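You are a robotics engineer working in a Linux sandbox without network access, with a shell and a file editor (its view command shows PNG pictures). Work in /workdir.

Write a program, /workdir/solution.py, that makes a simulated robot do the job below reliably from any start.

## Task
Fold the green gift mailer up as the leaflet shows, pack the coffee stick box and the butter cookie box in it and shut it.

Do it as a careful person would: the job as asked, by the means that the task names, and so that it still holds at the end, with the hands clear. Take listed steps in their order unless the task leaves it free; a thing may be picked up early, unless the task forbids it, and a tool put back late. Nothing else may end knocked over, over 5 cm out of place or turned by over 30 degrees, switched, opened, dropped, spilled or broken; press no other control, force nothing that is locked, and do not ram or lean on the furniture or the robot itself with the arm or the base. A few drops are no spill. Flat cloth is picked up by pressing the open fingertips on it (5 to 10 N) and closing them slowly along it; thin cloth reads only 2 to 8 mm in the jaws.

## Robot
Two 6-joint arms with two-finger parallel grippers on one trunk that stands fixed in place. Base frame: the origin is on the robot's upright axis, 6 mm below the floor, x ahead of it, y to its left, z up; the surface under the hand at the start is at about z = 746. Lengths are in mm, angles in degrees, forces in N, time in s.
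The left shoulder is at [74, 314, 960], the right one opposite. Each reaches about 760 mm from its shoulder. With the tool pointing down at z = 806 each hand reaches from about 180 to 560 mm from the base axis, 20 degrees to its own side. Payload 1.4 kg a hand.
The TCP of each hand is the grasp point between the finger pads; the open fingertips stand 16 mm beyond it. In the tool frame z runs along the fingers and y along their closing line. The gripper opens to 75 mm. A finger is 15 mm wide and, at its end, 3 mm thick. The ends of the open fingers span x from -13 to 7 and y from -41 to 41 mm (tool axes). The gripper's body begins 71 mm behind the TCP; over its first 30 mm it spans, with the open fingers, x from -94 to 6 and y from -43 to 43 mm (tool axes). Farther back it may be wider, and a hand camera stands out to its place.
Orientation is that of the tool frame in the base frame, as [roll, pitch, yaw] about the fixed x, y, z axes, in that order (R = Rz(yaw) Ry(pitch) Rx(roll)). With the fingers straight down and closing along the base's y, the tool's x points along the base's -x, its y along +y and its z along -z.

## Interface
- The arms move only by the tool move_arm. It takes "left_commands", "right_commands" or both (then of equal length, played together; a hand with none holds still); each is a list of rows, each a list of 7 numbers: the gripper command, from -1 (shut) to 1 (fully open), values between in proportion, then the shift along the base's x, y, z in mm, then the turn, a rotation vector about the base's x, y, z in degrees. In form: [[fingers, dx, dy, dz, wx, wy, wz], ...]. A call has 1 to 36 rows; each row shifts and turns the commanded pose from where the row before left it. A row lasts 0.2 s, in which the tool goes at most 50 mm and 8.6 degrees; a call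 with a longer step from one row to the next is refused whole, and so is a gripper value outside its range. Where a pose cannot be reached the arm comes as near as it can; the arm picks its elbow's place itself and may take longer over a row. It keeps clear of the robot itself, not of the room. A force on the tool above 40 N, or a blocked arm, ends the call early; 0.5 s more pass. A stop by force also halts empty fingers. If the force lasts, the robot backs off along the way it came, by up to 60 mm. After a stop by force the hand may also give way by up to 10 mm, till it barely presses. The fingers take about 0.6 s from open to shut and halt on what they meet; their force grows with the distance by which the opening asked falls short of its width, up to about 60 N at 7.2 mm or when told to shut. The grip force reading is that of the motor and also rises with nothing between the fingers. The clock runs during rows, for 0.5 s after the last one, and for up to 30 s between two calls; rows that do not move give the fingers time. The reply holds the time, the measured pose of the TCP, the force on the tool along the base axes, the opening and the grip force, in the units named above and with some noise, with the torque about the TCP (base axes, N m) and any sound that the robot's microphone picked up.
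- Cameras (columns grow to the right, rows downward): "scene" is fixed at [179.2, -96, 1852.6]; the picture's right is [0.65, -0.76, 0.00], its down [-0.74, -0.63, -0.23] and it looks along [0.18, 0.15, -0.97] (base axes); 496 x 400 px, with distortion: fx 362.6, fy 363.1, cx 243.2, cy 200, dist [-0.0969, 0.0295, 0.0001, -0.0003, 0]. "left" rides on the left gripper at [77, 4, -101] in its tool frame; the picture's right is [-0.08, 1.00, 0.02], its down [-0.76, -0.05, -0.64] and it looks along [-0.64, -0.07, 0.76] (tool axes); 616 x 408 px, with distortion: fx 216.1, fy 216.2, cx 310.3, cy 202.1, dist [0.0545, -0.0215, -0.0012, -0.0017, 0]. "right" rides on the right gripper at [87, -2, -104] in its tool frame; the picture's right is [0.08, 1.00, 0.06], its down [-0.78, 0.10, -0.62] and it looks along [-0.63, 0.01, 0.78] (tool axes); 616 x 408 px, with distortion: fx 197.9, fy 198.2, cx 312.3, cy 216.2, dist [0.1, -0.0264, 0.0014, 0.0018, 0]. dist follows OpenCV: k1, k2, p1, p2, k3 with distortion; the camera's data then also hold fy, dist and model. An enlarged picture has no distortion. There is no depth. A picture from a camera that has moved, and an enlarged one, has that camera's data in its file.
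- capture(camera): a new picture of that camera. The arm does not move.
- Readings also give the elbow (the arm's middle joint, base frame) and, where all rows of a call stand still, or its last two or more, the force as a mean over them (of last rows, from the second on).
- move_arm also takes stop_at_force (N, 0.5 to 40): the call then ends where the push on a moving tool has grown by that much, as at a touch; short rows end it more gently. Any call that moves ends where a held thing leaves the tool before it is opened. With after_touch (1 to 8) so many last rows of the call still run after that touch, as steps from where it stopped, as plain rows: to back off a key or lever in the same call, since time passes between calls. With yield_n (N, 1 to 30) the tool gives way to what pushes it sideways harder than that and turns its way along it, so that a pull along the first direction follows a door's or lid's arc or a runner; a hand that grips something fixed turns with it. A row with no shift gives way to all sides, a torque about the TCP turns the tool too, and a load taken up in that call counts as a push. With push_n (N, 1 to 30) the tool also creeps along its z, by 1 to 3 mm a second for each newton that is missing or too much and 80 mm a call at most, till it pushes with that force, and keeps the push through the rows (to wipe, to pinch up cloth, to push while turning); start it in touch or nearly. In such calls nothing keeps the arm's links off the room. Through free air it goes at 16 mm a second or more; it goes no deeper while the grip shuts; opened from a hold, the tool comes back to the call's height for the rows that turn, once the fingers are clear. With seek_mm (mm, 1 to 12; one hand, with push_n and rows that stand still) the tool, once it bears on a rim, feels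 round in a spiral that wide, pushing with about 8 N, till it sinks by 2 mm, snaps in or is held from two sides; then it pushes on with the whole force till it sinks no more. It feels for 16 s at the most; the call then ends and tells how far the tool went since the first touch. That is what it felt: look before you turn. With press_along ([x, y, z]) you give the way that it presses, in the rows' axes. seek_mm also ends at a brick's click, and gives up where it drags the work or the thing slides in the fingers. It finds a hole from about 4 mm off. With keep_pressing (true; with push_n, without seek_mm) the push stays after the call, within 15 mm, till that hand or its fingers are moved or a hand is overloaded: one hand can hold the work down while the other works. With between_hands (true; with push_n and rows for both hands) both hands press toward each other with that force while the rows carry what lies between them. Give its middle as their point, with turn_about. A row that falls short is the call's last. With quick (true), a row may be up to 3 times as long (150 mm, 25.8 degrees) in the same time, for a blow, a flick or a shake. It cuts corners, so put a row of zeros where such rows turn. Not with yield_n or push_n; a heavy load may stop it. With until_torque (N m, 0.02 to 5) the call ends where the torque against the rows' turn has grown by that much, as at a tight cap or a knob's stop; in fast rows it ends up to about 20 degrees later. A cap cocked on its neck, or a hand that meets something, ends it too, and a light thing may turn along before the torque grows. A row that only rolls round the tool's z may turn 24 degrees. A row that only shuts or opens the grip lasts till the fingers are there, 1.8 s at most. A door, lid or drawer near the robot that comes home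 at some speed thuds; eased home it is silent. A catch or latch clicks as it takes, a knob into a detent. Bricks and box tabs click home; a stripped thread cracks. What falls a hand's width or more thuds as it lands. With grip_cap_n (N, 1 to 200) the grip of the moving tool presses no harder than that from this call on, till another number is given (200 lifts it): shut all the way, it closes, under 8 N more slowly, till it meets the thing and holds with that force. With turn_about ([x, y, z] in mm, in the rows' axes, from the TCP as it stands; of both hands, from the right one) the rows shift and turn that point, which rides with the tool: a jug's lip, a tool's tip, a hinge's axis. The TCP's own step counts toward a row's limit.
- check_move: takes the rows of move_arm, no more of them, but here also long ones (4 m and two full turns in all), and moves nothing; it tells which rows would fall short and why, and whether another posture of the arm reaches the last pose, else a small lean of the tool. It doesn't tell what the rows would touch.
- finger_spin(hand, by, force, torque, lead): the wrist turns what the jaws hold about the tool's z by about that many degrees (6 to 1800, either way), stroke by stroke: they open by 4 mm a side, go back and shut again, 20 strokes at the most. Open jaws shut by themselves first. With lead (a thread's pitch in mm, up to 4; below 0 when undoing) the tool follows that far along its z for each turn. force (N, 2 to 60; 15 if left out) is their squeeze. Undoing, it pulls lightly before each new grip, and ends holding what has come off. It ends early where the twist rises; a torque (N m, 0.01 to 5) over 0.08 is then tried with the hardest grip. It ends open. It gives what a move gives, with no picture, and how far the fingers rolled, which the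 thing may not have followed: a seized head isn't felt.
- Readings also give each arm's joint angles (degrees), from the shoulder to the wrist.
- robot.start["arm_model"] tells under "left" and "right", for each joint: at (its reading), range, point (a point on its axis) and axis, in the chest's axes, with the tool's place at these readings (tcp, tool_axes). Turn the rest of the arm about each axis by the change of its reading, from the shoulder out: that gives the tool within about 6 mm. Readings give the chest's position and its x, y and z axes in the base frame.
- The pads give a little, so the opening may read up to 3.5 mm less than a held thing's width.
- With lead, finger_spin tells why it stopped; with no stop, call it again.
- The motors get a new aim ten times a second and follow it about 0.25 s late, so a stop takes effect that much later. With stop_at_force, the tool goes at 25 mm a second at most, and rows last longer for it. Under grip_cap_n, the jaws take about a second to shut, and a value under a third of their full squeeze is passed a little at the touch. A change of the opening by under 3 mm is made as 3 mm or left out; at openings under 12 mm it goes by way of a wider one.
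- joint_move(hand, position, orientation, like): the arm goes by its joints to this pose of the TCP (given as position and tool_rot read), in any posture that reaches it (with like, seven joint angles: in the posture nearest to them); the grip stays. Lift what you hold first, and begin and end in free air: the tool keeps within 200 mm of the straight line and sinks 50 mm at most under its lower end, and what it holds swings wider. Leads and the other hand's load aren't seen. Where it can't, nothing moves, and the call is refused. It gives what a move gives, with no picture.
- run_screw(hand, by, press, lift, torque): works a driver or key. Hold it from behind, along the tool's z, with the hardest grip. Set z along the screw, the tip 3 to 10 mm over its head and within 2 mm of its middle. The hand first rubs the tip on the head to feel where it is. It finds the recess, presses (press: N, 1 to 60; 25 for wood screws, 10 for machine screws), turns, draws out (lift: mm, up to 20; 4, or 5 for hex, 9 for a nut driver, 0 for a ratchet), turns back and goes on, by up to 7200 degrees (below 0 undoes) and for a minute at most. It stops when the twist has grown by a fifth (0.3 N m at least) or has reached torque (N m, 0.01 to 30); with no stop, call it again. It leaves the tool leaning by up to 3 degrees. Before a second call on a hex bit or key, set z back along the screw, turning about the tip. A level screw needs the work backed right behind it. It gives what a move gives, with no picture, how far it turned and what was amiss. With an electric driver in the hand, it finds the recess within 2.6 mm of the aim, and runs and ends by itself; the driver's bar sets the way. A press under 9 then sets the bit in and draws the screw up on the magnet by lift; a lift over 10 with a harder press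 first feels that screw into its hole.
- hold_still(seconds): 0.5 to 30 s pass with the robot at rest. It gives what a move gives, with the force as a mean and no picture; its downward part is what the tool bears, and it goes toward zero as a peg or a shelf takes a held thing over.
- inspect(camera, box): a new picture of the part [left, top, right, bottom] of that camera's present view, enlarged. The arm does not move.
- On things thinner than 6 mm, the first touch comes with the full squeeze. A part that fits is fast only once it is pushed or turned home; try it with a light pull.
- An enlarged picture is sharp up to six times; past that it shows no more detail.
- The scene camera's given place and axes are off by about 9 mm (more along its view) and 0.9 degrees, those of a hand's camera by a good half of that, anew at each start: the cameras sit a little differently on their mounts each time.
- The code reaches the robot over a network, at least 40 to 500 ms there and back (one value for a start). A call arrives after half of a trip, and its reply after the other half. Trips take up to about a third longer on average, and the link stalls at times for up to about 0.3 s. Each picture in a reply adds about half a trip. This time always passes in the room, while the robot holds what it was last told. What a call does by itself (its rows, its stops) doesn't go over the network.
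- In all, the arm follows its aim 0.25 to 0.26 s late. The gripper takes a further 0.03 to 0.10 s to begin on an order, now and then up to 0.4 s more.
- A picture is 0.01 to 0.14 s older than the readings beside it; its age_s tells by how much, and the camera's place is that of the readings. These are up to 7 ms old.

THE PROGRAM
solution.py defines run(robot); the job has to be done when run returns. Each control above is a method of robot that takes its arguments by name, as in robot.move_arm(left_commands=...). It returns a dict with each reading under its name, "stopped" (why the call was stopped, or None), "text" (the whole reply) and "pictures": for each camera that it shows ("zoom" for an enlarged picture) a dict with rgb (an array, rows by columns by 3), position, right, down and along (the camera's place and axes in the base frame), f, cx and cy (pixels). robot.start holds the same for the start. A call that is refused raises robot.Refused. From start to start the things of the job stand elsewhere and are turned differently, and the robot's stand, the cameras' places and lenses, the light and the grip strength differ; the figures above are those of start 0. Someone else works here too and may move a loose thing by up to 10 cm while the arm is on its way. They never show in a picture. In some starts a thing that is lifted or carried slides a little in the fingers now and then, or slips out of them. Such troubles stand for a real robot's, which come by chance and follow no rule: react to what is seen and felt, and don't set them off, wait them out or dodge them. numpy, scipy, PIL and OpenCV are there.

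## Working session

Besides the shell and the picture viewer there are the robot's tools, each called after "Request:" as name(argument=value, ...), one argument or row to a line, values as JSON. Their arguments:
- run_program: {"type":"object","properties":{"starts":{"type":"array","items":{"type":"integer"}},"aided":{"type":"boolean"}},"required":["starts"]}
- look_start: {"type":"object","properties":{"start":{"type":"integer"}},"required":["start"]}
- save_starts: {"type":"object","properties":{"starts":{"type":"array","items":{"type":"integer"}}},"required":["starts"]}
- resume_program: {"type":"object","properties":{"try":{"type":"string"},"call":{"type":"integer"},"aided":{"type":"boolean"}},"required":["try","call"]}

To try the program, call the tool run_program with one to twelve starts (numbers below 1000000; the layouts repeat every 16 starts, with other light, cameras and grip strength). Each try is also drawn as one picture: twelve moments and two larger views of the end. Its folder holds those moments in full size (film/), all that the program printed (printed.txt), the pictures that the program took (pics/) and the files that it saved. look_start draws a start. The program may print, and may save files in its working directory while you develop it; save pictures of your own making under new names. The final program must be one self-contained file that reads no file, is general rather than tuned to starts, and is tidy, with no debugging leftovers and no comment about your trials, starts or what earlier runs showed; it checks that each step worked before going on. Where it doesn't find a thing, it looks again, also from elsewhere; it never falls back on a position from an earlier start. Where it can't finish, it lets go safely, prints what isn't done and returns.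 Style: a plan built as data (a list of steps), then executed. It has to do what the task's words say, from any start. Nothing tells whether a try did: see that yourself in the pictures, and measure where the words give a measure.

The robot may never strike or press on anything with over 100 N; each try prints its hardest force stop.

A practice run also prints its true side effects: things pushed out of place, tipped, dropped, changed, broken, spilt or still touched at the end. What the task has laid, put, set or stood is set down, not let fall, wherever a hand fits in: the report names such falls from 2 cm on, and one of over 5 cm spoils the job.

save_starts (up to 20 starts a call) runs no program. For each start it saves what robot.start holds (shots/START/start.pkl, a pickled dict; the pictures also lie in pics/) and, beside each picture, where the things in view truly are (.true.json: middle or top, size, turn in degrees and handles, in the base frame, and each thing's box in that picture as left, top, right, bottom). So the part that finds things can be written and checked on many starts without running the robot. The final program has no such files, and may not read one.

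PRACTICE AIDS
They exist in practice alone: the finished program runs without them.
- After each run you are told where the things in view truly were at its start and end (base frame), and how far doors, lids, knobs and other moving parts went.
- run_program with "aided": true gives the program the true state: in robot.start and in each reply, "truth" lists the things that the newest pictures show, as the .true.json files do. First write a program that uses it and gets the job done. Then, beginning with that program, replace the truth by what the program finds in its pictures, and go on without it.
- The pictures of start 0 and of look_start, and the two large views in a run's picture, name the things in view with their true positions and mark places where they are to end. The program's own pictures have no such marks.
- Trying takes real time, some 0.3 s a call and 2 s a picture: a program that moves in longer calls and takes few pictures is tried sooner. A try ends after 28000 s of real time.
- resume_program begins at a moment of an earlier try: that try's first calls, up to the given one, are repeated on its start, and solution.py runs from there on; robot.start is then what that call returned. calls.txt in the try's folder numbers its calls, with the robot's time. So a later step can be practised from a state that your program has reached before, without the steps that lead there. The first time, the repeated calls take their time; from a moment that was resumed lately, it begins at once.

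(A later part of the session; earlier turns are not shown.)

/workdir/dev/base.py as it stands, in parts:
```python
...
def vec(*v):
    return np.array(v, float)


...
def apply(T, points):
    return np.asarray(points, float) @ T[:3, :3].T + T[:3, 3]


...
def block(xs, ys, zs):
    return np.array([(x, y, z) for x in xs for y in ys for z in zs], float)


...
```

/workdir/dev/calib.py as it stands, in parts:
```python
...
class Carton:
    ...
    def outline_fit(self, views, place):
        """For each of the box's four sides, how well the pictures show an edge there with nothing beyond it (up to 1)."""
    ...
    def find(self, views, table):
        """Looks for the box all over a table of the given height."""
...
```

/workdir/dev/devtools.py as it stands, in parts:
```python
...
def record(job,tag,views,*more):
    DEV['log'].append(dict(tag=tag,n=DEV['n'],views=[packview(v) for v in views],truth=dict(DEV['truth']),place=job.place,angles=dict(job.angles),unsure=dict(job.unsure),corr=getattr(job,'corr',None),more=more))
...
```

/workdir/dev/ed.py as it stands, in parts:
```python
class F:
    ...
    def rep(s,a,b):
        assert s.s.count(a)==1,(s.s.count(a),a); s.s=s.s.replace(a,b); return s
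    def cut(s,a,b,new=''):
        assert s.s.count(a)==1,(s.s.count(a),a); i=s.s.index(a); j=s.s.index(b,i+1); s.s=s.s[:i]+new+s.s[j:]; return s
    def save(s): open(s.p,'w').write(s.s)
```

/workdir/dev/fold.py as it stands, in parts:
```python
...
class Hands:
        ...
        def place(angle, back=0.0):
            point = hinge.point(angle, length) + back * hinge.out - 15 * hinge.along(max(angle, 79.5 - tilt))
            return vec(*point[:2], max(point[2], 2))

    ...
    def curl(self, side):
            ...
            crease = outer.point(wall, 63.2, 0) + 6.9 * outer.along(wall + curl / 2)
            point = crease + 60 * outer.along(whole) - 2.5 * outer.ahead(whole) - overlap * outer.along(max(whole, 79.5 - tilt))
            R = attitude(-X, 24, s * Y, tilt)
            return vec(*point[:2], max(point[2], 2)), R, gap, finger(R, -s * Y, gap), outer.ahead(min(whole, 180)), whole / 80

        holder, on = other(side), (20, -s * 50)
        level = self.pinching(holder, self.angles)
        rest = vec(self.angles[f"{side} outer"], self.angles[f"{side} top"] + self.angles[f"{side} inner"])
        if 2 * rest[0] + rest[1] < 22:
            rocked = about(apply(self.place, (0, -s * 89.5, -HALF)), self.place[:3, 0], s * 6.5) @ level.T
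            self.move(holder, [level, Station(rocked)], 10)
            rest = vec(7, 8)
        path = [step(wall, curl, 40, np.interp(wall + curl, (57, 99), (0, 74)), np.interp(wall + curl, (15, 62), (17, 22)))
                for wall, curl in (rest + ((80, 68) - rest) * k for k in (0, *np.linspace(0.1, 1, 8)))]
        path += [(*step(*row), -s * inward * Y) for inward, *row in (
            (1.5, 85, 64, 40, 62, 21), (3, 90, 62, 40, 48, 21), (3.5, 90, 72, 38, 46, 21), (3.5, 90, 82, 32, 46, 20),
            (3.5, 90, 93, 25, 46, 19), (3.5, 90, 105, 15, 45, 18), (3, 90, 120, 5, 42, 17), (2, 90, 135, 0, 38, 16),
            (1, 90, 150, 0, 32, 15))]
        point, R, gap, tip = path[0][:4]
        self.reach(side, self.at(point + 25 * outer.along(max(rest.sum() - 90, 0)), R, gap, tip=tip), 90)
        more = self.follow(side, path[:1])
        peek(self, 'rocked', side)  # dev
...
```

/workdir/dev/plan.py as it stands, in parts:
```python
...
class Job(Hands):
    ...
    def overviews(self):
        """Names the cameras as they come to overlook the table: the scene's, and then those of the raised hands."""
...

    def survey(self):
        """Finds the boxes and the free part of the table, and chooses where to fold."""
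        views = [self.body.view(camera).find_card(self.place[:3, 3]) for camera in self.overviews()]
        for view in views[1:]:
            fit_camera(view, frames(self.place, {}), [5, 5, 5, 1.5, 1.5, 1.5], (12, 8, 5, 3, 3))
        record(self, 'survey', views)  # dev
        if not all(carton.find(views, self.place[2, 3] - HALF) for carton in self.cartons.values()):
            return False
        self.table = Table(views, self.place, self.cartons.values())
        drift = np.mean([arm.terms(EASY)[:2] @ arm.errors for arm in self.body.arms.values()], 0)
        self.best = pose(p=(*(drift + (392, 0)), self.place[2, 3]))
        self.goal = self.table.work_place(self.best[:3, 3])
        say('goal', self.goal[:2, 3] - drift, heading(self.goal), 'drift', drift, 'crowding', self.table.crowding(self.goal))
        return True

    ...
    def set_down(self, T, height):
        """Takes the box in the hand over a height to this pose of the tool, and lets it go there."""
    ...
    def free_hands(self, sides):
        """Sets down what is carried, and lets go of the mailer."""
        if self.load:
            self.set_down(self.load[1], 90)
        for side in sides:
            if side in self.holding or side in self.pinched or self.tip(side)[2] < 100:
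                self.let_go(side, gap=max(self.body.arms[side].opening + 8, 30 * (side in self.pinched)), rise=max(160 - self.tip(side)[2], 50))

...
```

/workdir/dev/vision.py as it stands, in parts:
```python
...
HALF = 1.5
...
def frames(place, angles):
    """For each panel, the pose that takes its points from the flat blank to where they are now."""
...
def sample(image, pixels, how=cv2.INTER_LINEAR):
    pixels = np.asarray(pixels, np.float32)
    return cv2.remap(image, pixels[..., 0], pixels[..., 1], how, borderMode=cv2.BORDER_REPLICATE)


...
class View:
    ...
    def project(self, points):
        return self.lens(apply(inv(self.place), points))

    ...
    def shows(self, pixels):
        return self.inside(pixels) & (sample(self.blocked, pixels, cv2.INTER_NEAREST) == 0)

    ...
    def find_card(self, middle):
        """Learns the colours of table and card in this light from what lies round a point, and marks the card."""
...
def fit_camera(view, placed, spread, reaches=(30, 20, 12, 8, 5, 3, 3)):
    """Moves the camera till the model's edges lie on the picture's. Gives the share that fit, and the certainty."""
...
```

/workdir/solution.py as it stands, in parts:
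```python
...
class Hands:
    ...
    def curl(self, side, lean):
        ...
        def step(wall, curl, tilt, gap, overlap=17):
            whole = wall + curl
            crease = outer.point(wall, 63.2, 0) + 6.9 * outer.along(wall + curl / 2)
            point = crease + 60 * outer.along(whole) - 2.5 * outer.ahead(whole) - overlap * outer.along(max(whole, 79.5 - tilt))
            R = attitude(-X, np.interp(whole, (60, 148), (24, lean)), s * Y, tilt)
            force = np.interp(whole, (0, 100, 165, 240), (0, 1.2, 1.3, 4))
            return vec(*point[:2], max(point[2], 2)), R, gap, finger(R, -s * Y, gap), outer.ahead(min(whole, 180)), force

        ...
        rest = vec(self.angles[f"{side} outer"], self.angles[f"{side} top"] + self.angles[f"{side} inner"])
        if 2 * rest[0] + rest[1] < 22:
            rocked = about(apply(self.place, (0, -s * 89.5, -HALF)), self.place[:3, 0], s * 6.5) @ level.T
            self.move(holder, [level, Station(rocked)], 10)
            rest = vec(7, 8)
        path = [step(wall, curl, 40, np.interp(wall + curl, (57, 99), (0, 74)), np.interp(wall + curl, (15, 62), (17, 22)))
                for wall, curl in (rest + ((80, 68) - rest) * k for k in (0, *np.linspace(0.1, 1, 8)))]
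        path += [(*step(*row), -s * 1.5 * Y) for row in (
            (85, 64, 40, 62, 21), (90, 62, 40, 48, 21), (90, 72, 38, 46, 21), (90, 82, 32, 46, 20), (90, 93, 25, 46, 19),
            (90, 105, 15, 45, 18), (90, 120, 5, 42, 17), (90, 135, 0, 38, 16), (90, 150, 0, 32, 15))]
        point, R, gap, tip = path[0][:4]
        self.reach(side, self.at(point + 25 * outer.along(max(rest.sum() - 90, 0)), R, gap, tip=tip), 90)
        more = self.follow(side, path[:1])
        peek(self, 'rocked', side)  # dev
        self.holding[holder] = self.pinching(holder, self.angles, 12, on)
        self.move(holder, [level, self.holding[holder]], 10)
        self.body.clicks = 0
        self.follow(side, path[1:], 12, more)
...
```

```bash
cd /workdir && cat dev/arms.py && cat /tmp/h3.py
```

```text
# ---------------------------------------------------------------- the arms

TIP = vec(0, 0, 16)
WIDE = 75.0
EASY = vec(0, 30, 100, 45, 90, 0)
CAMERA_PIECES = [block((-15, 85), (-7, 7), (-126, -110)), block((66, 104), (-17, 17), (-124, -86))]
SHOULDER_BEAM = block((-50, 160), (-400, 400), (780, 850))


class Trouble(Exception):
    """A step did not work."""


def carried(R, offset):
    """Turns a twist in the axes R, about a point `offset` short of the tool, into the tool's own twist."""
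    A = np.zeros((6, 6))
    A[:3, :3] = A[3:, 3:] = R
    A[:3, 3:] = np.radians(np.cross(R.T, offset)).T
    return A


def between(a, b, share):
    """The pose part way from a to b, with the fingertips on a straight line."""
    R = turn(turn_of(b[:3, :3] @ a[:3, :3].T) * share) @ a[:3, :3]
    return pose(R, (1 - share) * apply(a, TIP) + share * apply(b, TIP) - R @ TIP)


def rows_needed(a, b, speed, spin=7.0):
    far = max(np.linalg.norm(b[:3, 3] - a[:3, 3]), np.linalg.norm(apply(b, TIP) - apply(a, TIP)))
    return max(1, math.ceil(far / speed - 1e-6), math.ceil(np.linalg.norm(twist_between(a, b)[3:]) / spin - 1e-6))


class Station:
    """Where a hand is to be: its pose, its opening (None keeps it) and the force with which a point of it pushes."""

    def __init__(self, T, gap=None, force=(0, 0, 0), point=TIP):
        self.T, self.gap = T, gap
        self.push = np.r_[force, cross(T[:3, :3] @ np.asarray(point, float), force)]

    def toward(self, goal, share):
        gap = self.gap if goal.gap is None else self.gap + (goal.gap - self.gap) * share
        station = Station(between(self.T, goal.T, share), gap)
        station.push = self.push + (goal.push - self.push) * share
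        return station

    def path_to(self, goal, count):
        return [self.toward(goal, k / count) for k in range(1, count + 1)]

    def raised(self, level):
        return Station(pose(p=Z * max(0, level - apply(self.T, TIP)[2])) @ self.T, self.gap)

    def rows_to(self, goal, speed):
        """The rows that it takes to the goal. The soft joints need some 6 mm of command for each newton."""
        return max(rows_needed(self.T, goal.T, speed), math.ceil(abs(self.toward(goal, 1).gap - self.gap) / 25),
                   math.ceil(np.linalg.norm((goal.push - self.push)[:3] * vec(6, 6, 2.5)) / max(speed, 16) - 1e-6))


class Arm:
    """One arm. Its readings are corrected by a linear model of its errors, which is learnt from pictures."""
    SPREAD = np.r_[[2.0] * 6, [1.5] * 3, [0.7] * 3, [18.0] * 3, [1.5] * 3, 0.15, 0.15, 0.6, 1.2, [0.8] * 6]
    STIFFNESS = vec(80, 80, 80, 10, 10, 10) * 1000

    def __init__(self, start, side):
        self.side, self.chain = side, Chain(start, side)
        self.errors, self.sights = np.zeros(len(self.SPREAD)), []
        self.update(start)
        self.eye = inv(self.reading) @ View(start["pictures"][side]).place
        self.sent, self.station, self.trim = self.reading, Station(self.reading, WIDE), np.zeros(6)

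    @property
    def aim(self):
        return self.station.T

    def update(self, reply):
        def get(name):
            return reply[f"{self.side}_{name}"]

        self.reading = pose(Rot.from_euler("xyz", get("tool_rot"), degrees=True).as_matrix(), get("position"))
        self.q = np.array(get("joint angles"))[Chain.USED]
        self.opening, self.force = get("opening"), np.array(get("contact_force"))

    def terms(self, q):
        """How the tool's pose changes with each error: joint zeros, hand, mount, sag and joint scales."""
        T, J = self.chain.jacobian(q)
        _, points, directions = self.chain.forward(q)
        weights = [((points[1] + points[2]) / 2, 12, 1), ((points[2] + points[3]) / 2, 9, 2), (points[3], 4, 2),
                   (apply(T, (-44, 0, -170)), 7, 4), (apply(T, (-40, 0, -90)), 7, 5)]
        load = [sum(directions[j] @ cross(p - points[j], -Z) * w for p, w, last in weights if last >= j) / 1000
                for j in range(6)]
        return np.hstack([J, carried(T[:3, :3], np.zeros(3)), carried(np.eye(3), T[:3, 3] - vec(400, 0, 750)),
                          (J * load)[:, 1:5], J * (q - EASY) / 100])

    def learn(self):
        """Works the errors out from the sights: where the camera was, how surely, and what the arm read. Gives their misfits."""
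        equations = []
        for seen, certainty, q, reading in self.sights:
            tool = seen @ inv(self.eye)
            A = carried(np.eye(3), tool[:3, 3] - seen[:3, 3])
            doubt = 0.15 * A @ np.linalg.inv(certainty + 1e-4 * np.eye(6)) @ A.T + np.diag([0.16] * 3 + [0.01] * 3)
            equations.append((self.terms(q), np.linalg.inv(doubt), twist_between(reading, tool)))
        self.errors = np.linalg.solve(np.diag(self.SPREAD ** -2) + sum(A.T @ W @ A for A, W, _ in equations),
                                      sum(A.T @ W @ off for A, W, off in equations))
        return [math.sqrt((off - A @ self.errors) @ W @ (off - A @ self.errors)) for A, W, off in equations]

    @property
    def tool(self):
        return nudged(self.reading, self.terms(self.q) @ self.errors)

    def order_for(self, station, q):
        """The pose to command so that the tool stands and pushes as the station says, and its joint angles."""
        q, _ = self.chain.solve(station.T, q)
        q, miss = self.chain.solve(nudged(station.T, -self.terms(q) @ self.errors), q)
        if miss > 50:
            raise Trouble(f"the {self.side} hand cannot follow its way")
        _, J = self.chain.jacobian(q)
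        torque = np.degrees(J[:3]).T @ station.push[:3] + J[3:].T @ station.push[3:]
        for share in (1, 0.9, 0.8, 0.7):
            bent = q + self.trim + share * np.degrees(torque / self.STIFFNESS)
            order = self.chain.forward(np.clip(bent, self.chain.low, self.chain.high))[0]
            if clears_robot(order, 4):
                break
        return order, q

    def rows(self, path):
        """The rows of a call that goes through these stations."""
        rows, sent, q = [], self.sent, self.q
        for station in path:
            order, q = self.order_for(station, q)
            step = twist_between(sent, order)
            step /= max(1, np.linalg.norm(step[:3]) / 49, np.linalg.norm(step[3:]) / 8.4)
            sent = nudged(sent, step)
            rows.append([float(np.clip(2 * station.gap / WIDE - 1, -1, 1)), *step.tolist()])
        return rows

    def advance(self, rows, station, short):
        """Notes that these rows were played, the last one short by so much."""
        steps = np.array(rows)[:, 1:]
        steps[-1] *= max(0, 1 - short / max(np.linalg.norm(steps[-1, :3]), 1))
        for step in steps:
            self.sent = nudged(self.sent, step)
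        self.station = station

    def compliance(self):
        """How far the fingertips give way, in mm for each newton."""
        T, points, directions = self.chain.forward(self.q)
        J = np.cross(directions, apply(T, TIP) - points).T
        return (J / self.STIFFNESS) @ J.T

    def reaches(self, T, margin=3):
        q, _ = self.chain.solve(T, EASY)
        q, miss = self.chain.solve(nudged(T, -self.terms(q) @ self.errors), q)
        return miss < 0.5 and (q > self.chain.low + margin).all() and (q < self.chain.high - margin).all()

    def inward(self, point):
        """The level way from a point to the shoulder."""
        return (apply(self.chain.chest, self.chain.point[0]) - point) * (1, 1, 0)

    def above(self, station, level, q):
        """A station raised to a level, and drawn toward the shoulder as far as the reach demands; and its joint angles."""
        for back in range(0, 151, 15):
            raised = Station(pose(p=back * unit(self.inward(station.T[:3, 3]))) @ station.T, station.gap).raised(level)
            angles, miss = self.chain.solve(raised.T, q)
            if miss < 3 and angles[2] > 35:
                return raised, angles
        raised = station.raised(level)
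        return raised, self.chain.solve(raised.T, q)[0]

    def route(self, goal, level):
        """Stations that go up to a level, swing over by turning the joints evenly, and go down to the goal."""
        goal = self.station.toward(goal, 1)
        if rows_needed(self.aim, goal.T, 25) == 1:
            return self.station.path_to(goal, self.station.rows_to(goal, 25))
        (up, first), (over, last) = self.above(self.station, level, self.q), self.above(goal, level, EASY)
        count = up.rows_to(over, 45)
        while True:
            swing = [Station(self.chain.forward(first + (last - first) * k / count)[0], goal.gap).raised(level)
                     for k in range(1, count)] + [over]
            if count > 90 or all(rows_needed(a.T, b.T, 46, 7.8) == 1 for a, b in zip([up] + swing, swing)):
                break
            count += 1 + count // 8
        return self.station.path_to(up, self.station.rows_to(up, 30)) + swing + over.path_to(goal, over.rows_to(goal, 25))

    def pieces(self, tool):
        """The arm and hand as convex pieces in the base frame, with the tool at this pose."""
        _, points, directions = self.chain.forward(self.chain.solve(tool, self.q)[0])
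        out = sign(self.side) * directions[4]
        wrist = points[4] - out * ((points[4] - points[3]) @ out)
        ball = np.array([unit((x, y, z)) for x in (-1, 0, 1) for y in (-1, 0, 1) for z in (-1, 0, 1) if x or y or z])
        bend = points[2] + 60 * unit(cross(points[3] - points[2], cross(Z, points[3] - points[0])))
        links = [(points[0] - 70 * Z, points[1], 55), (points[1], points[2], 48), (points[2], bend, 48), (bend, points[3], 45),
                 (points[3], points[4], 42), (wrist, wrist + 65 * out, 38)]
        return ([np.vstack([a + r * ball, b + r * ball]) for a, b, r in links]
                + [apply(tool, piece) for piece in hand_pieces(self.opening) + CAMERA_PIECES])


class Body:
    """Both arms and the cameras."""

    def __init__(self, robot):
        self.robot = robot
        self.arms = {side: Arm(robot.start, side) for side in SIDES}
        self.cameras = {name: View(robot.start["pictures"][name]) for name in (*SIDES, "scene")}
        self.clicks = 0

    def play(self, paths, most=None, **options):
        """Plays, for each hand named, a list of stations, one for each row.

        A hand that pushes gets nowhere, so its rows go in calls too short to count as blocked."""
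        count = max(len(path) for path in paths.values())
        paths = {side: path + path[-1:] * (count - len(path)) for side, path in paths.items()}
        most = most or (2 if any(station.push.any() for path in paths.values() for station in path) else 36)
        first = 0
        while first < count:
            first += self.call({side: path[first:first + most] for side, path in paths.items()}, options)

    def call(self, paths, options):
        """Makes one call and tells how many of its rows are done. A stop drops what both hands were told."""
        rows = {side: self.arms[side].rows(path) for side, path in paths.items()}
        reply = self.robot.move_arm(**{f"{side}_commands": rows[side] for side in paths}, **options)
        self.take(reply)
        why = reply["stopped"] or next((f"{key}: {text}" for key, text in reply.items() if "out of reach" in key), "")
        ended, short = re.search(r"row (\d+)", why), re.search(r"(\w+) hand.*short by ([\d.]+)", why)
        for side, path in paths.items():
            done = int(ended[1]) if ended else len(path)
            self.arms[side].advance(rows[side][:done], path[:done][-1], float(short[2]) if short and short[1] == side else 0)
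        if reply["stopped"]:
            idle = {side: [arm.station] for side, arm in self.arms.items() if side not in paths}
            for arm in self.arms.values():
                arm.sent, arm.station = arm.reading, Station(arm.tool, arm.station.gap)
            if "held thing left" in why:
                if idle:
                    self.move(**idle)
                return done - 1
        if why:
            raise Trouble(f"a move ended early: {why}")
        return done

    def wait(self, seconds):
        self.take(self.robot.hold_still(seconds=seconds))

    def take(self, reply):
        self.reply = reply
        self.clicks += reply.get("heard", "").count("click")
        for arm in self.arms.values():
            arm.update(reply)

    def move(self, speed=20.0, squeeze=None, **ways):
        """Takes the hands named through their stations together, at up to `speed` mm a row."""
        paths = {side: [self.arms[side].station] for side in ways}
        for k in range(max(len(way) for way in ways.values())):
            goals = {side: way[min(k, len(way) - 1)] for side, way in ways.items()}
            count = max(paths[side][-1].rows_to(goal, speed) for side, goal in goals.items())
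            for side, goal in goals.items():
                paths[side] += paths[side][-1].path_to(goal, count)
        self.play({side: path[1:] for side, path in paths.items()}, **({"grip_cap_n": squeeze} if squeeze else {}))

    def travel(self, level, **goals):
        """Takes free hands up till their fingertips are at a level, over to their stations and down."""
        paths = {side: self.arms[side].route(goal, level) for side, goal in goals.items()}
        for side in goals:
            self.arms[side].trim = np.zeros(6)
        self.play(paths)

    def settle(self, *sides, within=0.8, tries=3):
        """Trims the commands of hands in free air till they stand where they are aimed."""
        for _ in range(tries):
            sides = [side for side in sides
                     if np.abs(apply(self.arms[side].tool, TIP) - apply(self.arms[side].aim, TIP)).max() > within]
            if not sides:
                return
            for side in sides:
                arm = self.arms[side]
                J = arm.chain.jacobian(arm.q)[1] * vec(1, 1, 1, 0.7, 0.7, 0.7)[:, None]
                off = twist_between(arm.tool, arm.aim) * vec(1, 1, 1, 0.7, 0.7, 0.7)
                step = np.linalg.solve(J.T @ J + 0.1 * np.eye(6), J.T @ off)
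                arm.trim = np.clip(arm.trim + 0.85 * step, -2.5, 2.5)
            self.move(**{side: [self.arms[side].station] for side in sides})

    def view(self, camera, points=None):
        """A new picture, enlarged to show just these points if any are given."""
        whole, own = self.cameras[camera], self.arms.get(camera)
        if own:
            whole.place = own.tool @ own.eye
        if points is None:
            view = View(self.robot.capture(camera=camera)["pictures"][camera])
        else:
            pixels = whole.project(points)
            low = np.clip(pixels.min(0) - 28, 0, whole.size - 56)
            box = [*low.tolist(), *np.clip(pixels.max(0) + 28, low + 56, whole.size).tolist()]
            view = View(self.robot.inspect(camera=camera, box=[round(v) for v in box])["pictures"]["zoom"])
        view.place = whole.place
        view.block([apply(own.tool, piece) for piece in hand_pieces(own.opening)] if own else [SHOULDER_BEAM], 5)
        for arm in self.arms.values():
            if arm is not own:
                view.block(arm.pieces(arm.tool), 5)
        return view


def clears_robot(T, margin):
    """Whether the hand keeps off the robot's front with the tool at this pose."""
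    points = apply(T, np.vstack(hand_pieces(WIDE) + CAMERA_PIECES))
    return np.maximum(points[:, 0] - 170, points[:, 2] - 860).min() > margin


def other(side):
    return SIDES[side == "left"]


def sign(side):
    return 1 if side == "left" else -1


def tip_at(point, z=-Z, x=-X, tip=TIP):
    """The tool's pose with its fingers along z, its camera toward x and the given point of the hand at `point`."""
    R = axes(z, x)
    return pose(R, np.asarray(point, float) - R @ np.asarray(tip, float))
__name__='x'
exec(open('/workdir/dev/dry.py').read())
_fp=Body.play; ON=False
def pl(self,paths,most=None,**o):
    _fp(self,paths)
    if ON:
        out=[]
        for cmd in(0,1):
            (A,NA,_),(B,NB,_)=[armcloud(a,a.sent,a.chain.solve(a.sent,a.q)[0]) if cmd else armcloud(a,a.reading,a.q) for a in self.arms.values()]
            d,i=cKDTree(B).query(A); k=d.argmin(); out+=[round(d[k]),NA[k],NB[i[k]],apply(inv(JOB.place),A[k]).round()]
        if min(out[0],out[4])<45: print(caller(),JOB.tip('right').round(),*out)
Body.play=pl
j=start(*eval(sys.argv[1])); NEXT={}
j.angles.update({'front':90,'back':90,'right front ear':90,'right back ear':80,**{f'left {n}':a for n,a in DOUBLE_WALL.items()}}); j.aside(*SIDES); ON=True; j.fold_side('right')
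```

```bash
cd /workdir && sed -n '/^class Carton/,/^class Table/p' dev/vision.py; grep -n "class Carton" dev/*.py; cat dev/ed.py
```

```text
dev/calib.py:155:class Carton:
class F:
    def __init__(s,n): s.p=f'/workdir/dev/{n}.py'; s.s=open(s.p).read()
    def rep(s,a,b):
        assert s.s.count(a)==1,(s.s.count(a),a); s.s=s.s.replace(a,b); return s
    def cut(s,a,b,new=''):
        assert s.s.count(a)==1,(s.s.count(a),a); i=s.s.index(a); j=s.s.index(b,i+1); s.s=s.s[:i]+new+s.s[j:]; return s
    def save(s): open(s.p,'w').write(s.s)
```

```bash
cd /workdir && sed -n '150,275p' dev/calib.py; cat dev/devtools.py
```

```text
    return len(arm.sights) >= 0.6 * count


# ---------------------------------------------------------------- the table and the two boxes

class Carton:
    """A box to be packed, either brown or yellow."""

    def __init__(self, name, size, colour):
        self.name, self.size, self.colour = name, vec(*size), colour
        self.place = self.print = self.side = self.inside = None
        self.packed = False

    def corners(self, place, margin=0.0):
        return apply(place, block((-1, 1), (-1, 1), (-1, 1)) * (self.size / 2 + vec(margin, margin, 0)))

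    def rim(self, place):
        return apply(place, block(np.linspace(-1, 1, 7), (-1, 1), (0,)) * self.size / 2)

    def grips(self):
        """Poses of the tool, in the box's frame, that take it across its width; the best come first."""
        return [pose(R, (5 - self.size[2] / 2) * Z - R @ CORNER) for lean in (10, 20, 0, 30, 40) for way in (1, -1)
                for R in [attitude(way * X, lean)]]

    def outline_fit(self, views, place):
        """For each of the box's four sides, how well the pictures show an edge there with nothing beyond it (up to 1)."""
        scores, counts = np.zeros(4), np.full(4, 0.5)
        for view in views:
            pixels = view.project(self.corners(place))
            a = cv2.convexHull(pixels.astype(np.float32), returnPoints=False)[:, 0]
            b, share = np.roll(a, -1), np.linspace(0.1, 0.9, 9)[:, None, None]
            a, b = a[a // 2 != b // 2], b[a // 2 != b // 2]
            along = pixels[b] - pixels[a]
            normal = along[:, ::-1] * (1, -1) / (np.linalg.norm(along, axis=1)[:, None] + 1e-6)
            lines = [pixels[a] + share * along + step * normal for step in (-1.3, 1.3, 3.9, 6.5)]
            steps = np.linalg.norm(np.diff([np.log(sample(view.smooth, line) + 12) for line in lines], axis=0), axis=-1)
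            seen = view.shows(lines[0]) & view.shows(lines[-1])
            sides = np.where(a // 4 == b // 4, a // 4, 2 + a // 2 % 2)
            scores += np.bincount(sides, ((steps[0] - steps[1:].max(0)) / (steps.max(0) + 0.06) * seen).sum(0), 4)
            counts += np.bincount(sides, seen.sum(0), 4)
        return scores / counts

    def fit(self, views, place, heights=(0,)):
        """The pose near the given one at which the box's outline fits the pictures best, and how well its weakest side does."""
        def worth(tried):
            return self.outline_fit(views, tried).sum()

        found, sight = [], place[:3, 3] - views[0].place[:3, 3]
        for height in heights:
            tried = pose(p=sight * height / sight[2]) @ place
            for shifts in (block((0,), range(-12, 13, 2), range(-8, 9, 2)), block(range(-20, 21), (0,), (0,))):
                tried = max((tried @ pose(turn(Z * yaw), (x, y, 0)) for x, y, yaw in shifts), key=worth)
            found.append(climb(worth, tried, (2, 1, 0.5)))
        place, _ = max(found, key=lambda best: best[1])
        return place, self.outline_fit(views, place).min()

    def top(self, view, place, margin=-2):
        """The fine detail that a picture shows on the box's top and in a margin round it, with a pixel for each mm."""
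        x, y = np.meshgrid(*(np.arange(-half, half + 0.1) for half in self.size[:2] / 2 + margin), indexing="ij")
        pixels = view.project(apply(place, np.stack([x, y, np.full(x.shape, self.size[2] / 2)], -1)))
        light = np.log(sample(view.smooth, pixels)[..., :2].mean(2) + 12)
        detail = cv2.GaussianBlur(light, (0, 0), 1) - cv2.GaussianBlur(light, (0, 0), 2)
        return detail / (np.sqrt(cv2.GaussianBlur(detail ** 2, (0, 0), 3)) + 0.005) * view.shows(pixels)

    def match(self, view, place):
        """The pose, within 3 cm of the given one, at which a picture shows the box's print, and how well (up to 1)."""
        def likeness(tried):
            _, score, _, (y, x) = cv2.minMaxLoc(cv2.matchTemplate(self.top(view, tried, 28), self.print, cv2.TM_CCORR_NORMED))
            return tried @ pose(p=(x - 30, y - 30, 0)), score

        for changes in (block((0, 180), range(-40, 41, 4), (0,)), block((0,), range(-2, 3), range(-6, 7, 2))):
            place, score = max((likeness(place @ pose(turn(Z * (a + b)), Z * height)) for a, b, height in changes),
                               key=lambda found: found[1])
        return place, score

    def colour_at(self, views, place):
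        """Whether a box at this pose looks brown or yellow against the table."""
        balance = 0.0
        for view in views:
            inside = np.zeros_like(view.blocked)
            fill(inside, view.project(self.corners(place, -2)))
            around = cv2.morphologyEx(view.smooth, cv2.MORPH_CLOSE, np.ones((101, 101)))
            r, g, b = ((view.smooth + 3) / (around + 3))[inside > view.blocked].T
            if len(r) > 60:
                balance += np.mean((g < 0.7) & (r < 0.78)) - np.mean((b < 0.8 * r) & (r > 0.74) & (g > 0.7))
        return "brown" if balance > 0 else "yellow"

    def outline_map(self, edges, yaw, cell):
        """For each spot of a map of edges, how well all four sides of the box's top show round it (up to 2)."""
        ends = self.corners(pose(turn(Z * yaw)))[[4, 6, 2, 0], 1::-1] / cell + 24
        across = cv2.GaussianBlur((edges * np.exp(-2j * np.radians(yaw))).real, (0, 0), 0.7)
        sides = []
        for k in range(4):
            line = cv2.line(np.zeros((49, 49), np.uint8), *np.round(16 * ends[[k, k - 3]]).astype(int), 255, 1, cv2.LINE_AA, 4)
            sides.append((-1) ** k * cv2.filter2D(across, -1, line / line.sum()))
        return np.min(sides, 0) + np.mean(sides, 0)

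    def find(self, views, table):
        """Looks for the box all over a table of the given height."""
        edges = edge_map(views, table + self.size[2], 3)
        maps = np.array([self.outline_map(edges, yaw, 3) for yaw in range(0, 180, 4)])
        worth = maps.max(0)
        for _ in range(4):
            _, score, _, (column, row) = cv2.minMaxLoc(worth)
            cv2.circle(worth, (column, row), 13, -2, -1)
            place = pose(turn(Z * 4 * maps[:, row, column].argmax()), LOW + (3 * row, 3 * column, table + self.size[2] / 2))
            say('box', self.name, place[:3, 3], heading(place), score)
            if score > 0.65 and self.colour_at(views, place) == self.colour:
                self.place = place
                return True
        return False


def edge_map(views, height, cell):
    """The edges that pictures agree on in a level plane, as complex numbers whose phase is twice their normal's direction."""
    total = seen = 0
    for view in views:
        light, valid = view.from_above(np.log(view.smooth + 12), height, LOW, HIGH, cell)
        dx, dy = np.gradient(light, axis=(0, 1))
        edges, valid = ((dx + 1j * dy) ** 2).sum(2), cv2.erode(valid.astype(np.uint8), disc(1))
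        total, seen = total + valid * edges / (np.abs(edges) + 0.0036), seen + valid
    return total / (seen + 0.5)


class Table:
    """A map of how far each spot of the table lies from its edge and from what else stands on it."""


import pickle, time, base64, zlib, traceback
np.set_printoptions(precision=1,suppress=True,linewidth=200)
_OUT=None; DEV={'truth':{},'n':0,'log':[],'t0':time.time(),'troubles':0,'step':None,'try':0,'pics':{}}
STOP_AT=None; MAX_TROUBLE=2; MAX_TRY={}
def say(*a):
    global _OUT
    if _OUT is None: _OUT=open('out.txt','w')
    print(f"[{DEV['n']}]",*[round(float(x),2) if isinstance(x,(float,np.floating)) else x for x in a],file=_OUT,flush=True)
STD=('position','tool_rot','contact_force','ft_torque','opening','gripper_force','joint angles','elbow','mean force','axes','z of','time','text','pictures','stopped','truth','taken','enlarged')
class Stop(Exception): pass
class Spy:
    def __init__(s,robot): s._r=robot; s.start=robot.start; s.Refused=robot.Refused
    def __getattr__(s,n):
        f=getattr(s._r,n)
        def g(**k):
            r=f(**k); DEV['n']+=1
            if n not in('inspect','capture'):
                ex={k:v for k,v in r.items() if not k.endswith(STD)}
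                if r['stopped'] or ex: say('NOTE',r['stopped'],ex)
                DEV['fresh']=False
            else:
                if not DEV.get('fresh'): DEV['truth']={}
                DEV['fresh']=True
                DEV['truth'].update({t['name'].replace('green gift mailer','').strip():t for t in r.get('truth') or []})
            return r
        return g
SHORT={'front wall':'front','back wall':'back','tuck flap':'tuck','lid':'lid'}
for _s in SIDES: SHORT.update({f'{_s} outer wall':f'{_s} outer',f'{_s} wall top':f'{_s} top',f'{_s} inner wall':f'{_s} inner',f'{_s} lid wing':f'{_s} wing',f'{_s} front ear':f'{_s} front ear',f'{_s} back ear':f'{_s} back ear'})
def nick(n): return n.replace('left ','L').replace('right ','R').replace('front ear','fe').replace('back ear','be')
def brief(A): return ' '.join(f"{nick(n)}={A[n]:.0f}" for n in CREASES if n in A)
def true_angles(T): return {SHORT[n]:t['now'] for n,t in T.items() if n in SHORT}
def true_place(T):
    m=T['']; P=pose(turn(Z*(m['yaw']+90)),m['centre'])
    A,B=[vec(0,0),vec(4,0)*0],[m['centre'][:2]]*2
    pl=frames(np.eye(4),true_angles(T))
    for n,t in T.items():
        if n in SHORT and all(a in true_angles(T) for a in ancestors(SHORT[n])) and ('outer' in n or n in('front wall','back wall') or 'top' in n or 'inner' in n):
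            A.append(apply(pl[SHORT[n]],PANELS[SHORT[n]].pivot)[:2]); B.append(t['pivot'][:2])
    A,B=np.array(A),np.array(B)
    if len(A)>3:
        a,b=A-A.mean(0),B-B.mean(0); h=math.degrees(math.atan2((a[:,0]*b[:,1]-a[:,1]*b[:,0]).sum(),(a*b).sum()))
        R=turn(Z*h); P=pose(R,(*(B.mean(0)-R[:2,:2]@A.mean(0)),m['centre'][2]))
    return P
def anchor(job):
    if '' in DEV['truth']: job.corr=job.place@inv(true_place(DEV['truth']))
def packview(v): return dict(png=cv2.imencode('.png',v.rgb)[1],blocked=np.packbits(v.blocked),white=v.white,**{k:getattr(v,k) for k in('size','f','centre','dist','widest','place')})
def unpackview(d):
    v=object.__new__(View); v.__dict__.update(d); v.rgb=cv2.imdecode(d['png'],1); v.smooth=cv2.GaussianBlur(v.rgb.astype(np.float32),(0,0),0.7)
    v.blocked=np.unpackbits(d['blocked'])[:v.rgb.shape[0]*v.rgb.shape[1]].reshape(v.rgb.shape[:2]); return v
def record(job,tag,views,*more):
    DEV['log'].append(dict(tag=tag,n=DEV['n'],views=[packview(v) for v in views],truth=dict(DEV['truth']),place=job.place,angles=dict(job.angles),unsure=dict(job.unsure),corr=getattr(job,'corr',None),more=more))
def judge(job,sighting,share):
    vs=[copy.copy(v) for v in sighting.views]
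    for v,g in zip(vs,sighting.given): v.place=g
    record(job,'look',vs,sighting.place,dict(sighting.angles),share); T=DEV['truth']; A=true_angles(T)
    err=twist_between(job.corr@true_place(T),sighting.place)[[0,1,2,5]] if '' in T and hasattr(job,'corr') else None
    say('LOOK',share,'moved',twist_between(job.place,sighting.place)[[0,1,5]],'err',err,*([f"tilt {T['']['tilt']}"] if T.get('',{}).get('tilt') else []),
        *[f"{nick(n)} {a:.0f}/{A.get(n,np.nan):.0f}"+('' if n in job.unsure else '!') for n,a in sighting.angles.items() if n in job.unsure or abs(A.get(n,a)-a)>5])
def judge_box(job,c,place,score):
    t=DEV['truth'].get(c.name); err=None
    if t and hasattr(job,'corr'):
        P=job.corr@pose(turn(Z*t['yaw']),t['centre']); err=np.r_[apply(inv(P),place[:3,3]),(heading(place)-heading(P)+90)%180-90]
    say('BOX',c.name[:6],score,apply(inv(job.place),place[:3,3]),'err',err,t and t.get('tilt'))
def peek(job,tag,*cams):
    vs=[job.body.view(c,corners_of(frames(job.place,{})) if c=='scene' else None) for c in (*cams,'scene')]
    record(job,tag,vs); T=DEV['truth']
    moved=twist_between(job.place,job.corr@true_place(T))[[0,1,2,5]] if '' in T and hasattr(job,'corr') else None
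    say('PEEK',tag,'moved',moved,'tilt',T.get('',{}).get('tilt'),brief({n:a for n,a in true_angles(T).items() if abs(a-job.angles[n])>3}))
def troubled(job,trouble):
    say('TROUBLE',trouble); peek(job,'trouble',*SIDES); DEV['troubles']+=1
    if DEV['troubles']>MAX_TROUBLE: raise Stop()
def plain(o):
    if isinstance(o,dict): return {k:plain(v) for k,v in o.items()}
    if isinstance(o,(list,tuple)): return type(o)(plain(v) for v in o)
    if isinstance(o,Spy): return None
    if callable(o) and hasattr(o,'__name__'): return {'__f':o.__name__}
    if isinstance(o,View): return {'__c':'View',**{k:v for k,v in o.__dict__.items() if k not in('rgb','smooth','card','votes')}}
    if isinstance(o,Table): return {'__c':'Table','shape':o.shape,'free':(o.room>0).astype(np.uint8)}
    if type(o).__name__ in globals() and hasattr(o,'__dict__'): return {'__c':type(o).__name__,**plain(o.__dict__)}
    return o
def unplain(o):
    if isinstance(o,(list,tuple)): return type(o)(unplain(v) for v in o)
    if isinstance(o,dict):
        if '__f' in o: return globals()[o['__f']]
        d={k:unplain(v) for k,v in o.items() if k!='__c'}
        if '__c' in o:
            x=object.__new__(globals()[o['__c']]); x.__dict__.update(d)
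            if o['__c']=='Table': x.room=x.distances(x.free)
            return x
        return d
    return o
def keep(job,step):
    k=PLAN.index(step); DEV['try']=DEV['try']+1 if DEV['step']==k else 1; DEV['step']=k
    job.body.wait(0.5); r=job.body.reply
    open(f"ck_{DEV['n']}.pkl",'wb').write(zlib.compress(pickle.dumps(dict(job=plain(job),step=step.name,n=DEV['n'],key=(r['time'],*r['left_position'],*r['right_position'])))))
    say('STEP',k,step.name,'try',DEV['try'],'time',r['time'],'real',round(time.time()-DEV['t0']))
    if (STOP_AT and STOP_AT in step.name) or any(w in step.name and DEV['try']>m for w,m in MAX_TRY.items()): raise Stop()
def restore(robot):
    r=robot.start; key=np.array((r['time'],*r['left_position'],*r['right_position']))
    d=min((pickle.loads(zlib.decompress(base64.b64decode(c))) for c in CKS),key=lambda d:np.abs((np.array(d['key'])-key)*(.1,1,1,1,1,1,1)).sum())
    job=unplain(d['job']); job.body.robot=robot; job.body.take(r); DEV['n']=d['n']; say('RESUMED',np.array(d['key'])-key)
    return job,[s.name for s in PLAN].index(d['step'])
def patch(job): pass
_print=print
def print(*a,**k):
    if k: _print(*a,**k)
    elif 'Trouble' not in a[0]: say(*[str(x)[:60] for x in a])
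def run(robot):
    robot=Spy(robot)
    try:
        job,k=(Job(robot),0) if 'arm_model' in robot.start and robot.start['time']==0 else restore(robot)
        patch(job); execute(job,PLAN[k:])
    except Stop: say('STOPPED')
    except Exception: say(traceback.format_exc())
    say('END real',round(time.time()-DEV['t0']))
    pickle.dump(DEV['log'],open('log.pkl','wb'))
```

```bash
cd /workdir && cat > /tmp/e1.py <<'EOF'
import sys; sys.path.insert(0,'/workdir/dev')
from ed import F
f=F('fold')
f.rep("np.interp(whole, (0, 100, 165, 240), (0, 1.2, 1.3, 4))","np.interp(whole, (0, 100, 124, 138, 185, 240), (0, 1.2, 1.6, 2.2, 2.0, 4))")
f.rep("""        if 2 * rest[0] + rest[1] < 22:
""","""        raised = vec(88, 36) + vec(-8, 32) * np.clip((rest[1] - 8) / 40, 0, 1)
        if 2 * rest[0] + rest[1] < 22:
""")
f.rep("(rest + ((80, 68) - rest) * k for k","(rest + (raised - rest) * k for k")
f.rep("""            (85, 64, 40, 62, 21), (90, 62, 40, 48, 21), (90, 72, 38, 46, 21), (90, 82, 32, 46, 20), (90, 93, 25, 46, 19),
            (90, 105, 15, 45, 18), (90, 120, 5, 42, 17), (90, 135, 0, 38, 16), (90, 150, 0, 32, 15))]""",
"""            (*(raised + (90, 62)) / 2, 40, 62, 21), (90, 62, 40, 48, 21), (90, 72, 38, 46, 21), (90, 82, 32, 46, 20),
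            (90, 93, 25, 46, 19), (90, 105, 16, 45, 18), (90, 120, 9, 42, 17), (90, 135, 6, 38, 16), (90, 150, 5, 32, 15))]""")
f.save()
f=F('calib')
f.rep("and how well its weakest side does.","and how well its weaker sides do.")
f.rep("return place, self.outline_fit(views, place).min()","return place, np.sort(self.outline_fit(views, place))[:2].mean()")
f.cut("        balance = 0.0\n","    def outline_map",'''        spots = apply(place, block(np.linspace(-0.8, 0.8, 15), np.linspace(-0.6, 0.6, 5), (1,)) * self.size / 2)
        lacking = np.zeros(3)
        for view in views:
            around = cv2.morphologyEx(view.smooth, cv2.MORPH_CLOSE, np.ones((101, 101)))
            pixels = view.project(spots)[None]
            lacking += (1 - (sample(view.smooth, pixels) + 3) / (sample(around, pixels) + 3))[view.shows(pixels)].sum(0)
        _, green, blue = lacking
        return "brown" if green > 0.61 * blue else "yellow"

''')
f.rep('''    def find(self, views, table):
        """Looks for the box all over a table of the given height."""''','''    def find(self, views, table, retries):
        """Looks for the box all over a table of the given height, and asks a little less of its outline each time."""''')
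f.rep("if score > 0.65 and self.colour_at","if score > 0.65 - 0.03 * min(retries, 3) and self.colour_at")
f.save()
f=F('plan')
f.rep('''    def survey(self):
        """Finds the boxes and the free part of the table, and chooses where to fold."""
        views = [self.body.view(camera).find_card(self.place[:3, 3]) for camera in self.overviews()]
        for view in views[1:]:
            fit_camera(view, frames(self.place, {}), [5, 5, 5, 1.5, 1.5, 1.5], (12, 8, 5, 3, 3))
''','''    def table_views(self):
        """Pictures of the whole table. While the blank lies flat, it tells more exactly where they were taken."""
        views = [self.body.view(camera).find_card(self.place[:3, 3]) for camera in self.overviews()]
        if not any(self.angles.values()):
            for view in views[1:]:
                fit_camera(view, frames(self.place, {}), [5, 5, 5, 1.5, 1.5, 1.5], (12, 8, 5, 3, 3))
        return views

    def survey(self):
        """Finds the boxes and the free part of the table, and chooses where to fold."""
        views = self.table_views()
''')
f.rep("carton.find(views, self.place[2, 3] - HALF) for carton","carton.find(views, self.place[2, 3] - HALF, self.retries) for carton")
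f.rep('''            views = [self.body.view(camera).find_card(self.place[:3, 3]) for camera in self.overviews()]
            record(self, 'refind', views)  # dev
            if not carton.find(views, self.place[2, 3] - HALF):''','''            views = self.table_views()
            record(self, 'refind', views)  # dev
            if not carton.find(views, self.place[2, 3] - HALF, self.retries):''')
f.rep('''        """Sets down what is carried, and lets go of the mailer."""
        if self.load:
            self.set_down(self.load[1], 90)
        for side in sides:
''','''        """Sets down what is carried, and lets go of the mailer; last with the hand that holds it."""
        if self.load:
            self.set_down(self.load[1], 90)
        for side in sorted(sides, key=lambda side: side in self.holding):
''')
f.save()
EOF
python3 /tmp/e1.py; for a in 392,0,0 362,20,6 400,-14,-3; do echo $a; python3 /tmp/h3.py $a | tail -14; done; grep -n -i "meet the other" runs/057_start85/out.txt | head; grep -n -B14 -A12 -m1 "meet the other" runs/057_start85/out.txt | cut -c1-260
```

```text
392,0,0
follow/curl [-18. -69.  34.] 30 wrist wrist [ 13.  11. 231.] 38 wrist wrist [  1.  17. 209.]
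follow/curl [-18. -74.  26.] 31 wrist wrist [ 13.  11. 231.] 36 wrist wrist [  1.  17. 209.]
pinch/seat [-12. -80.  19.] 32 wrist wrist [ 13.  11. 231.] 44 wrist wrist [  1.  17. 209.]
pinch/seat [-12. -85.  18.] 22 wrist wrist [ 13.  11. 231.] 34 wrist wrist [  1.  17. 209.]
pinch/seat [-12. -85.  18.] 22 wrist wrist [ 13.  11. 231.] 33 wrist wrist [  1.  17. 209.]
pinch/seat [-12. -85.  18.] 22 wrist wrist [ 13.  11. 231.] 38 wrist wrist [  4.  16. 193.]
pinch/seat [-12. -85.  18.] 22 wrist wrist [ 13.  11. 231.] 41 wrist wrist [  4.  16. 193.]
pinch/seat [-12. -85.  18.] 22 wrist wrist [ 13.  11. 231.] 34 wrist wrist [  1.  17. 209.]
pinch/seat [-12. -85.  18.] 22 wrist wrist [ 13.  11. 231.] 33 wrist wrist [  1.  17. 209.]
pinch/seat [-12. -85.  18.] 22 wrist wrist [ 13.  11. 231.] 38 wrist wrist [  4.  16. 193.]
pinch/seat [-12. -85.  18.] 22 wrist wrist [ 13.  11. 231.] 41 wrist wrist [  4.  16. 193.]
pinch/seat [-12. -85.  18.] 22 wrist wrist [ 13.  11. 231.] 32 wrist wrist [  1.  17. 209.]
let_go/fold_side [-12. -85.  18.] 22 wrist wrist [ 13.  11. 231.] 28 wrist wrist [ 13.  11. 231.]
let_go/fold_side [-12. -85.  18.] 42 wrist wrist [ -4.  13. 272.] 51 wrist wrist [ -4.  13. 272.]
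362,20,6
follow/curl [-18. -69.  34.] 25 wrist wrist [  3.   4. 228.] 34 wrist wrist [ -7.  12. 213.]
follow/curl [-18. -74.  26.] 25 wrist wrist [  3.   4. 228.] 33 wrist wrist [ -7.  12. 213.]
pinch/seat [-12. -80.  19.] 29 wrist wrist [  3.   4. 228.] 43 wrist wrist [ -7.  12. 213.]
pinch/seat [-12. -85.  18.] 20 wrist wrist [  3.   4. 228.] 34 wrist wrist [ -7.  12. 213.]
pinch/seat [-12. -85.  18.] 20 wrist wrist [  3.   4. 228.] 31 wrist wrist [ -4.  10. 197.]
pinch/seat [-12. -85.  18.] 20 wrist wrist [  3.   4. 228.] 35 wrist wrist [ -4.  10. 197.]
pinch/seat [-12. -85.  18.] 20 wrist wrist [  3.   4. 228.] 37 wrist wrist [ -4.  10. 197.]
pinch/seat [-12. -85.  18.] 20 wrist wrist [  3.   4. 228.] 34 wrist wrist [ -7.  12. 213.]
pinch/seat [-12. -85.  18.] 20 wrist wrist [  3.   4. 228.] 31 wrist wrist [ -4.  10. 197.]
pinch/seat [-12. -85.  18.] 20 wrist wrist [  3.   4. 228.] 35 wrist wrist [ -4.  10. 197.]
pinch/seat [-12. -85.  18.] 20 wrist wrist [  3.   4. 228.] 37 wrist wrist [ -4.  10. 197.]
pinch/seat [-12. -85.  18.] 20 wrist wrist [  3.   4. 228.] 32 wrist wrist [ -7.  12. 213.]
let_go/fold_side [-12. -85.  18.] 20 wrist wrist [  3.   4. 228.] 22 wrist wrist [  3.   4. 228.]
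let_go/fold_side [-12. -85.  18.] 38 wrist wrist [ -3.  14. 261.] 45 wrist wrist [ -3.  14. 261.]
400,-14,-3
follow/curl [-18. -69.  34.] 32 wrist wrist [ 17.  13. 232.] 40 wrist wrist [  4.  19. 207.]
follow/curl [-18. -74.  26.] 34 wrist wrist [ 17.  13. 232.] 38 wrist wrist [  4.  19. 207.]
pinch/seat [-12. -80.  19.] 33 wrist wrist [ 17.  13. 232.] 44 wrist wrist [  4.  19. 207.]
pinch/seat [-12. -85.  18.] 24 wrist wrist [ 17.  13. 232.] 34 wrist wrist [  4.  19. 207.]
pinch/seat [-12. -85.  18.] 24 wrist wrist [ 17.  13. 232.] 33 wrist wrist [  4.  19. 207.]
pinch/seat [-12. -85.  18.] 24 wrist wrist [ 17.  13. 232.] 39 wrist wrist [  7.  18. 191.]
pinch/seat [-12. -85.  18.] 24 wrist wrist [ 17.  13. 232.] 43 wrist wrist [  7.  18. 191.]
pinch/seat [-12. -85.  18.] 24 wrist wrist [ 17.  13. 232.] 34 wrist wrist [  4.  19. 207.]
pinch/seat [-12. -85.  18.] 24 wrist wrist [ 17.  13. 232.] 33 wrist wrist [  4.  19. 207.]
pinch/seat [-12. -85.  18.] 24 wrist wrist [ 17.  13. 232.] 39 wrist wrist [  7.  18. 191.]
pinch/seat [-12. -85.  18.] 24 wrist wrist [ 17.  13. 232.] 43 wrist wrist [  7.  18. 191.]
pinch/seat [-12. -85.  18.] 24 wrist wrist [ 17.  13. 232.] 33 wrist wrist [  4.  19. 207.]
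let_go/fold_side [-12. -85.  18.] 24 wrist wrist [ 17.  13. 232.] 31 wrist wrist [ 17.  13. 232.]
let_go/fold_side [-12. -85.  18.] 43 wrist wrist [ -1.  16. 273.] 52 wrist wrist [ -1.  16. 273.]
234:[755] NOTE None {'right hand out of reach, approached as far as the arm can': 'row 1 (row 1: the arm would meet the other arm; short by 10.0 mm and 1.0 degrees)'}
235:[755] TROUBLE a move ended early: right hand out of reach, approached as far as the arm can: row 1 (row 1: the arm would meet the other arm; short by 10.0 mm and 1.0 degrees)
237:[759] NOTE None {'left hand out of reach, approached as far as the arm can': 'row 1 (row 1: the arm would meet the other arm; short by 18.0 mm and 3.0 degrees)'}
238:[759] TROUBLE a move ended early: left hand out of reach, approached as far as the arm can: row 1 (row 1: the arm would meet the other arm; short by 18.0 mm and 3.0 degrees)
241:[764] NOTE None {'left hand out of reach, approached as far as the arm can': 'row 1 (row 1: the arm would meet the other arm; short by 46.0 mm and 4.0 degrees)'}
242:[764] TROUBLE a move ended early: left hand out of reach, approached as far as the arm can: row 1 (row 1: the arm would meet the other arm; short by 46.0 mm and 4.0 degrees)
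220-[741]   fol [ -18.  -165.4   72.1] [2.4 2.9 2.7] 2.24 9.8
221-[742]   fol [ -18.  -147.3   85.6] [1.2 1.5 0.9] 1.88 39.8
222-[743]   fol [ -18.  -127.    94.4] [-0.9  0.8  0.6] 1.8 70.2
223-[744]   fol [ -18.  -105.7   98.1] [-1.3 -0.6 -2.1] 1.7 74.1
224-[745]   fol [-18.  -84.7  96.8] [-2.3 -1.5 -3.7] 1.63 74.1
225-[746]   fol [-18.  -65.3  90.8] [ 0.6 -6.4 -3.7] 1.19 74.1
226-[747]   fol [-18.  -58.2  91.3] [ 0.5 -5.2 -6.1] 1.26 61.6
227-[748]   fol [-18.  -51.2  89.6] [ 1.3 -3.6 -3.2] 0.48 47.6
228-[749]   fol [-18.  -47.6  83.2] [ 1.6 -1.3  1.5] 0.18 47.6
229-[750]   fol [-18.  -44.2  76.5] [ 1.7 -1.2  1.5] 0.84 44.9
230-[751]   fol [-18.  -41.9  68.3] [ 1.8 -1.4  2. ] 1.54 44.9
231-[752]   fol [-18.  -41.3  58.9] [ 1.5  0.2 -0.7] 2.3 44.9
232-[753]   fol [-18.  -43.5  47.3] [1.6 1.3 0.7] 2.71 41.7
233-[754]   fol [-18.  -48.7  36.5] [1.7 2.4 1.8] 3.39 38.2
234:[755] NOTE None {'right hand out of reach, approached as far as the arm can': 'row 1 (row 1: the arm would meet the other arm; short by 10.0 mm and 1.0 degrees)'}
235-[755] TROUBLE a move ended early: right hand out of reach, approached as far as the arm can: row 1 (row 1: the arm would meet the other arm; short by 10.0 mm and 1.0 degrees)
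236-[758] PEEK trouble moved [-0.9  2.5  0.   0.5] tilt 0 Rbe=90 Router=90 Rtop=99 Rinner=43
237-[759] NOTE None {'left hand out of reach, approached as far as the arm can': 'row 1 (row 1: the arm would meet the other arm; short by 18.0 mm and 3.0 degrees)'}
238-[759] TROUBLE a move ended early: left hand out of reach, approached as far as the arm can: row 1 (row 1: the arm would meet the other arm; short by 18.0 mm and 3.0 degrees)
239-[762] PEEK trouble moved [-0.9  2.5  0.   0.5] tilt 0 Rbe=90 Router=90 Rtop=99 Rinner=46
240-[763] STEP 22 raise and lock the right side wall try 2 time 933.2 real 1272
241-[764] NOTE None {'left hand out of reach, approached as far as the arm can': 'row 1 (row 1: the arm would meet the other arm; short by 46.0 mm and 4.0 degrees)'}
242-[764] TROUBLE a move ended early: left hand out of reach, approached as far as the arm can: row 1 (row 1: the arm would meet the other arm; short by 46.0 mm and 4.0 degrees)
243-[767] PEEK trouble moved [-0.9  2.5  0.   0.5] tilt 0 Rbe=90 Router=90 Rtop=99 Rinner=46
244-[767] STOPPED
245-[767] END real 1277
```

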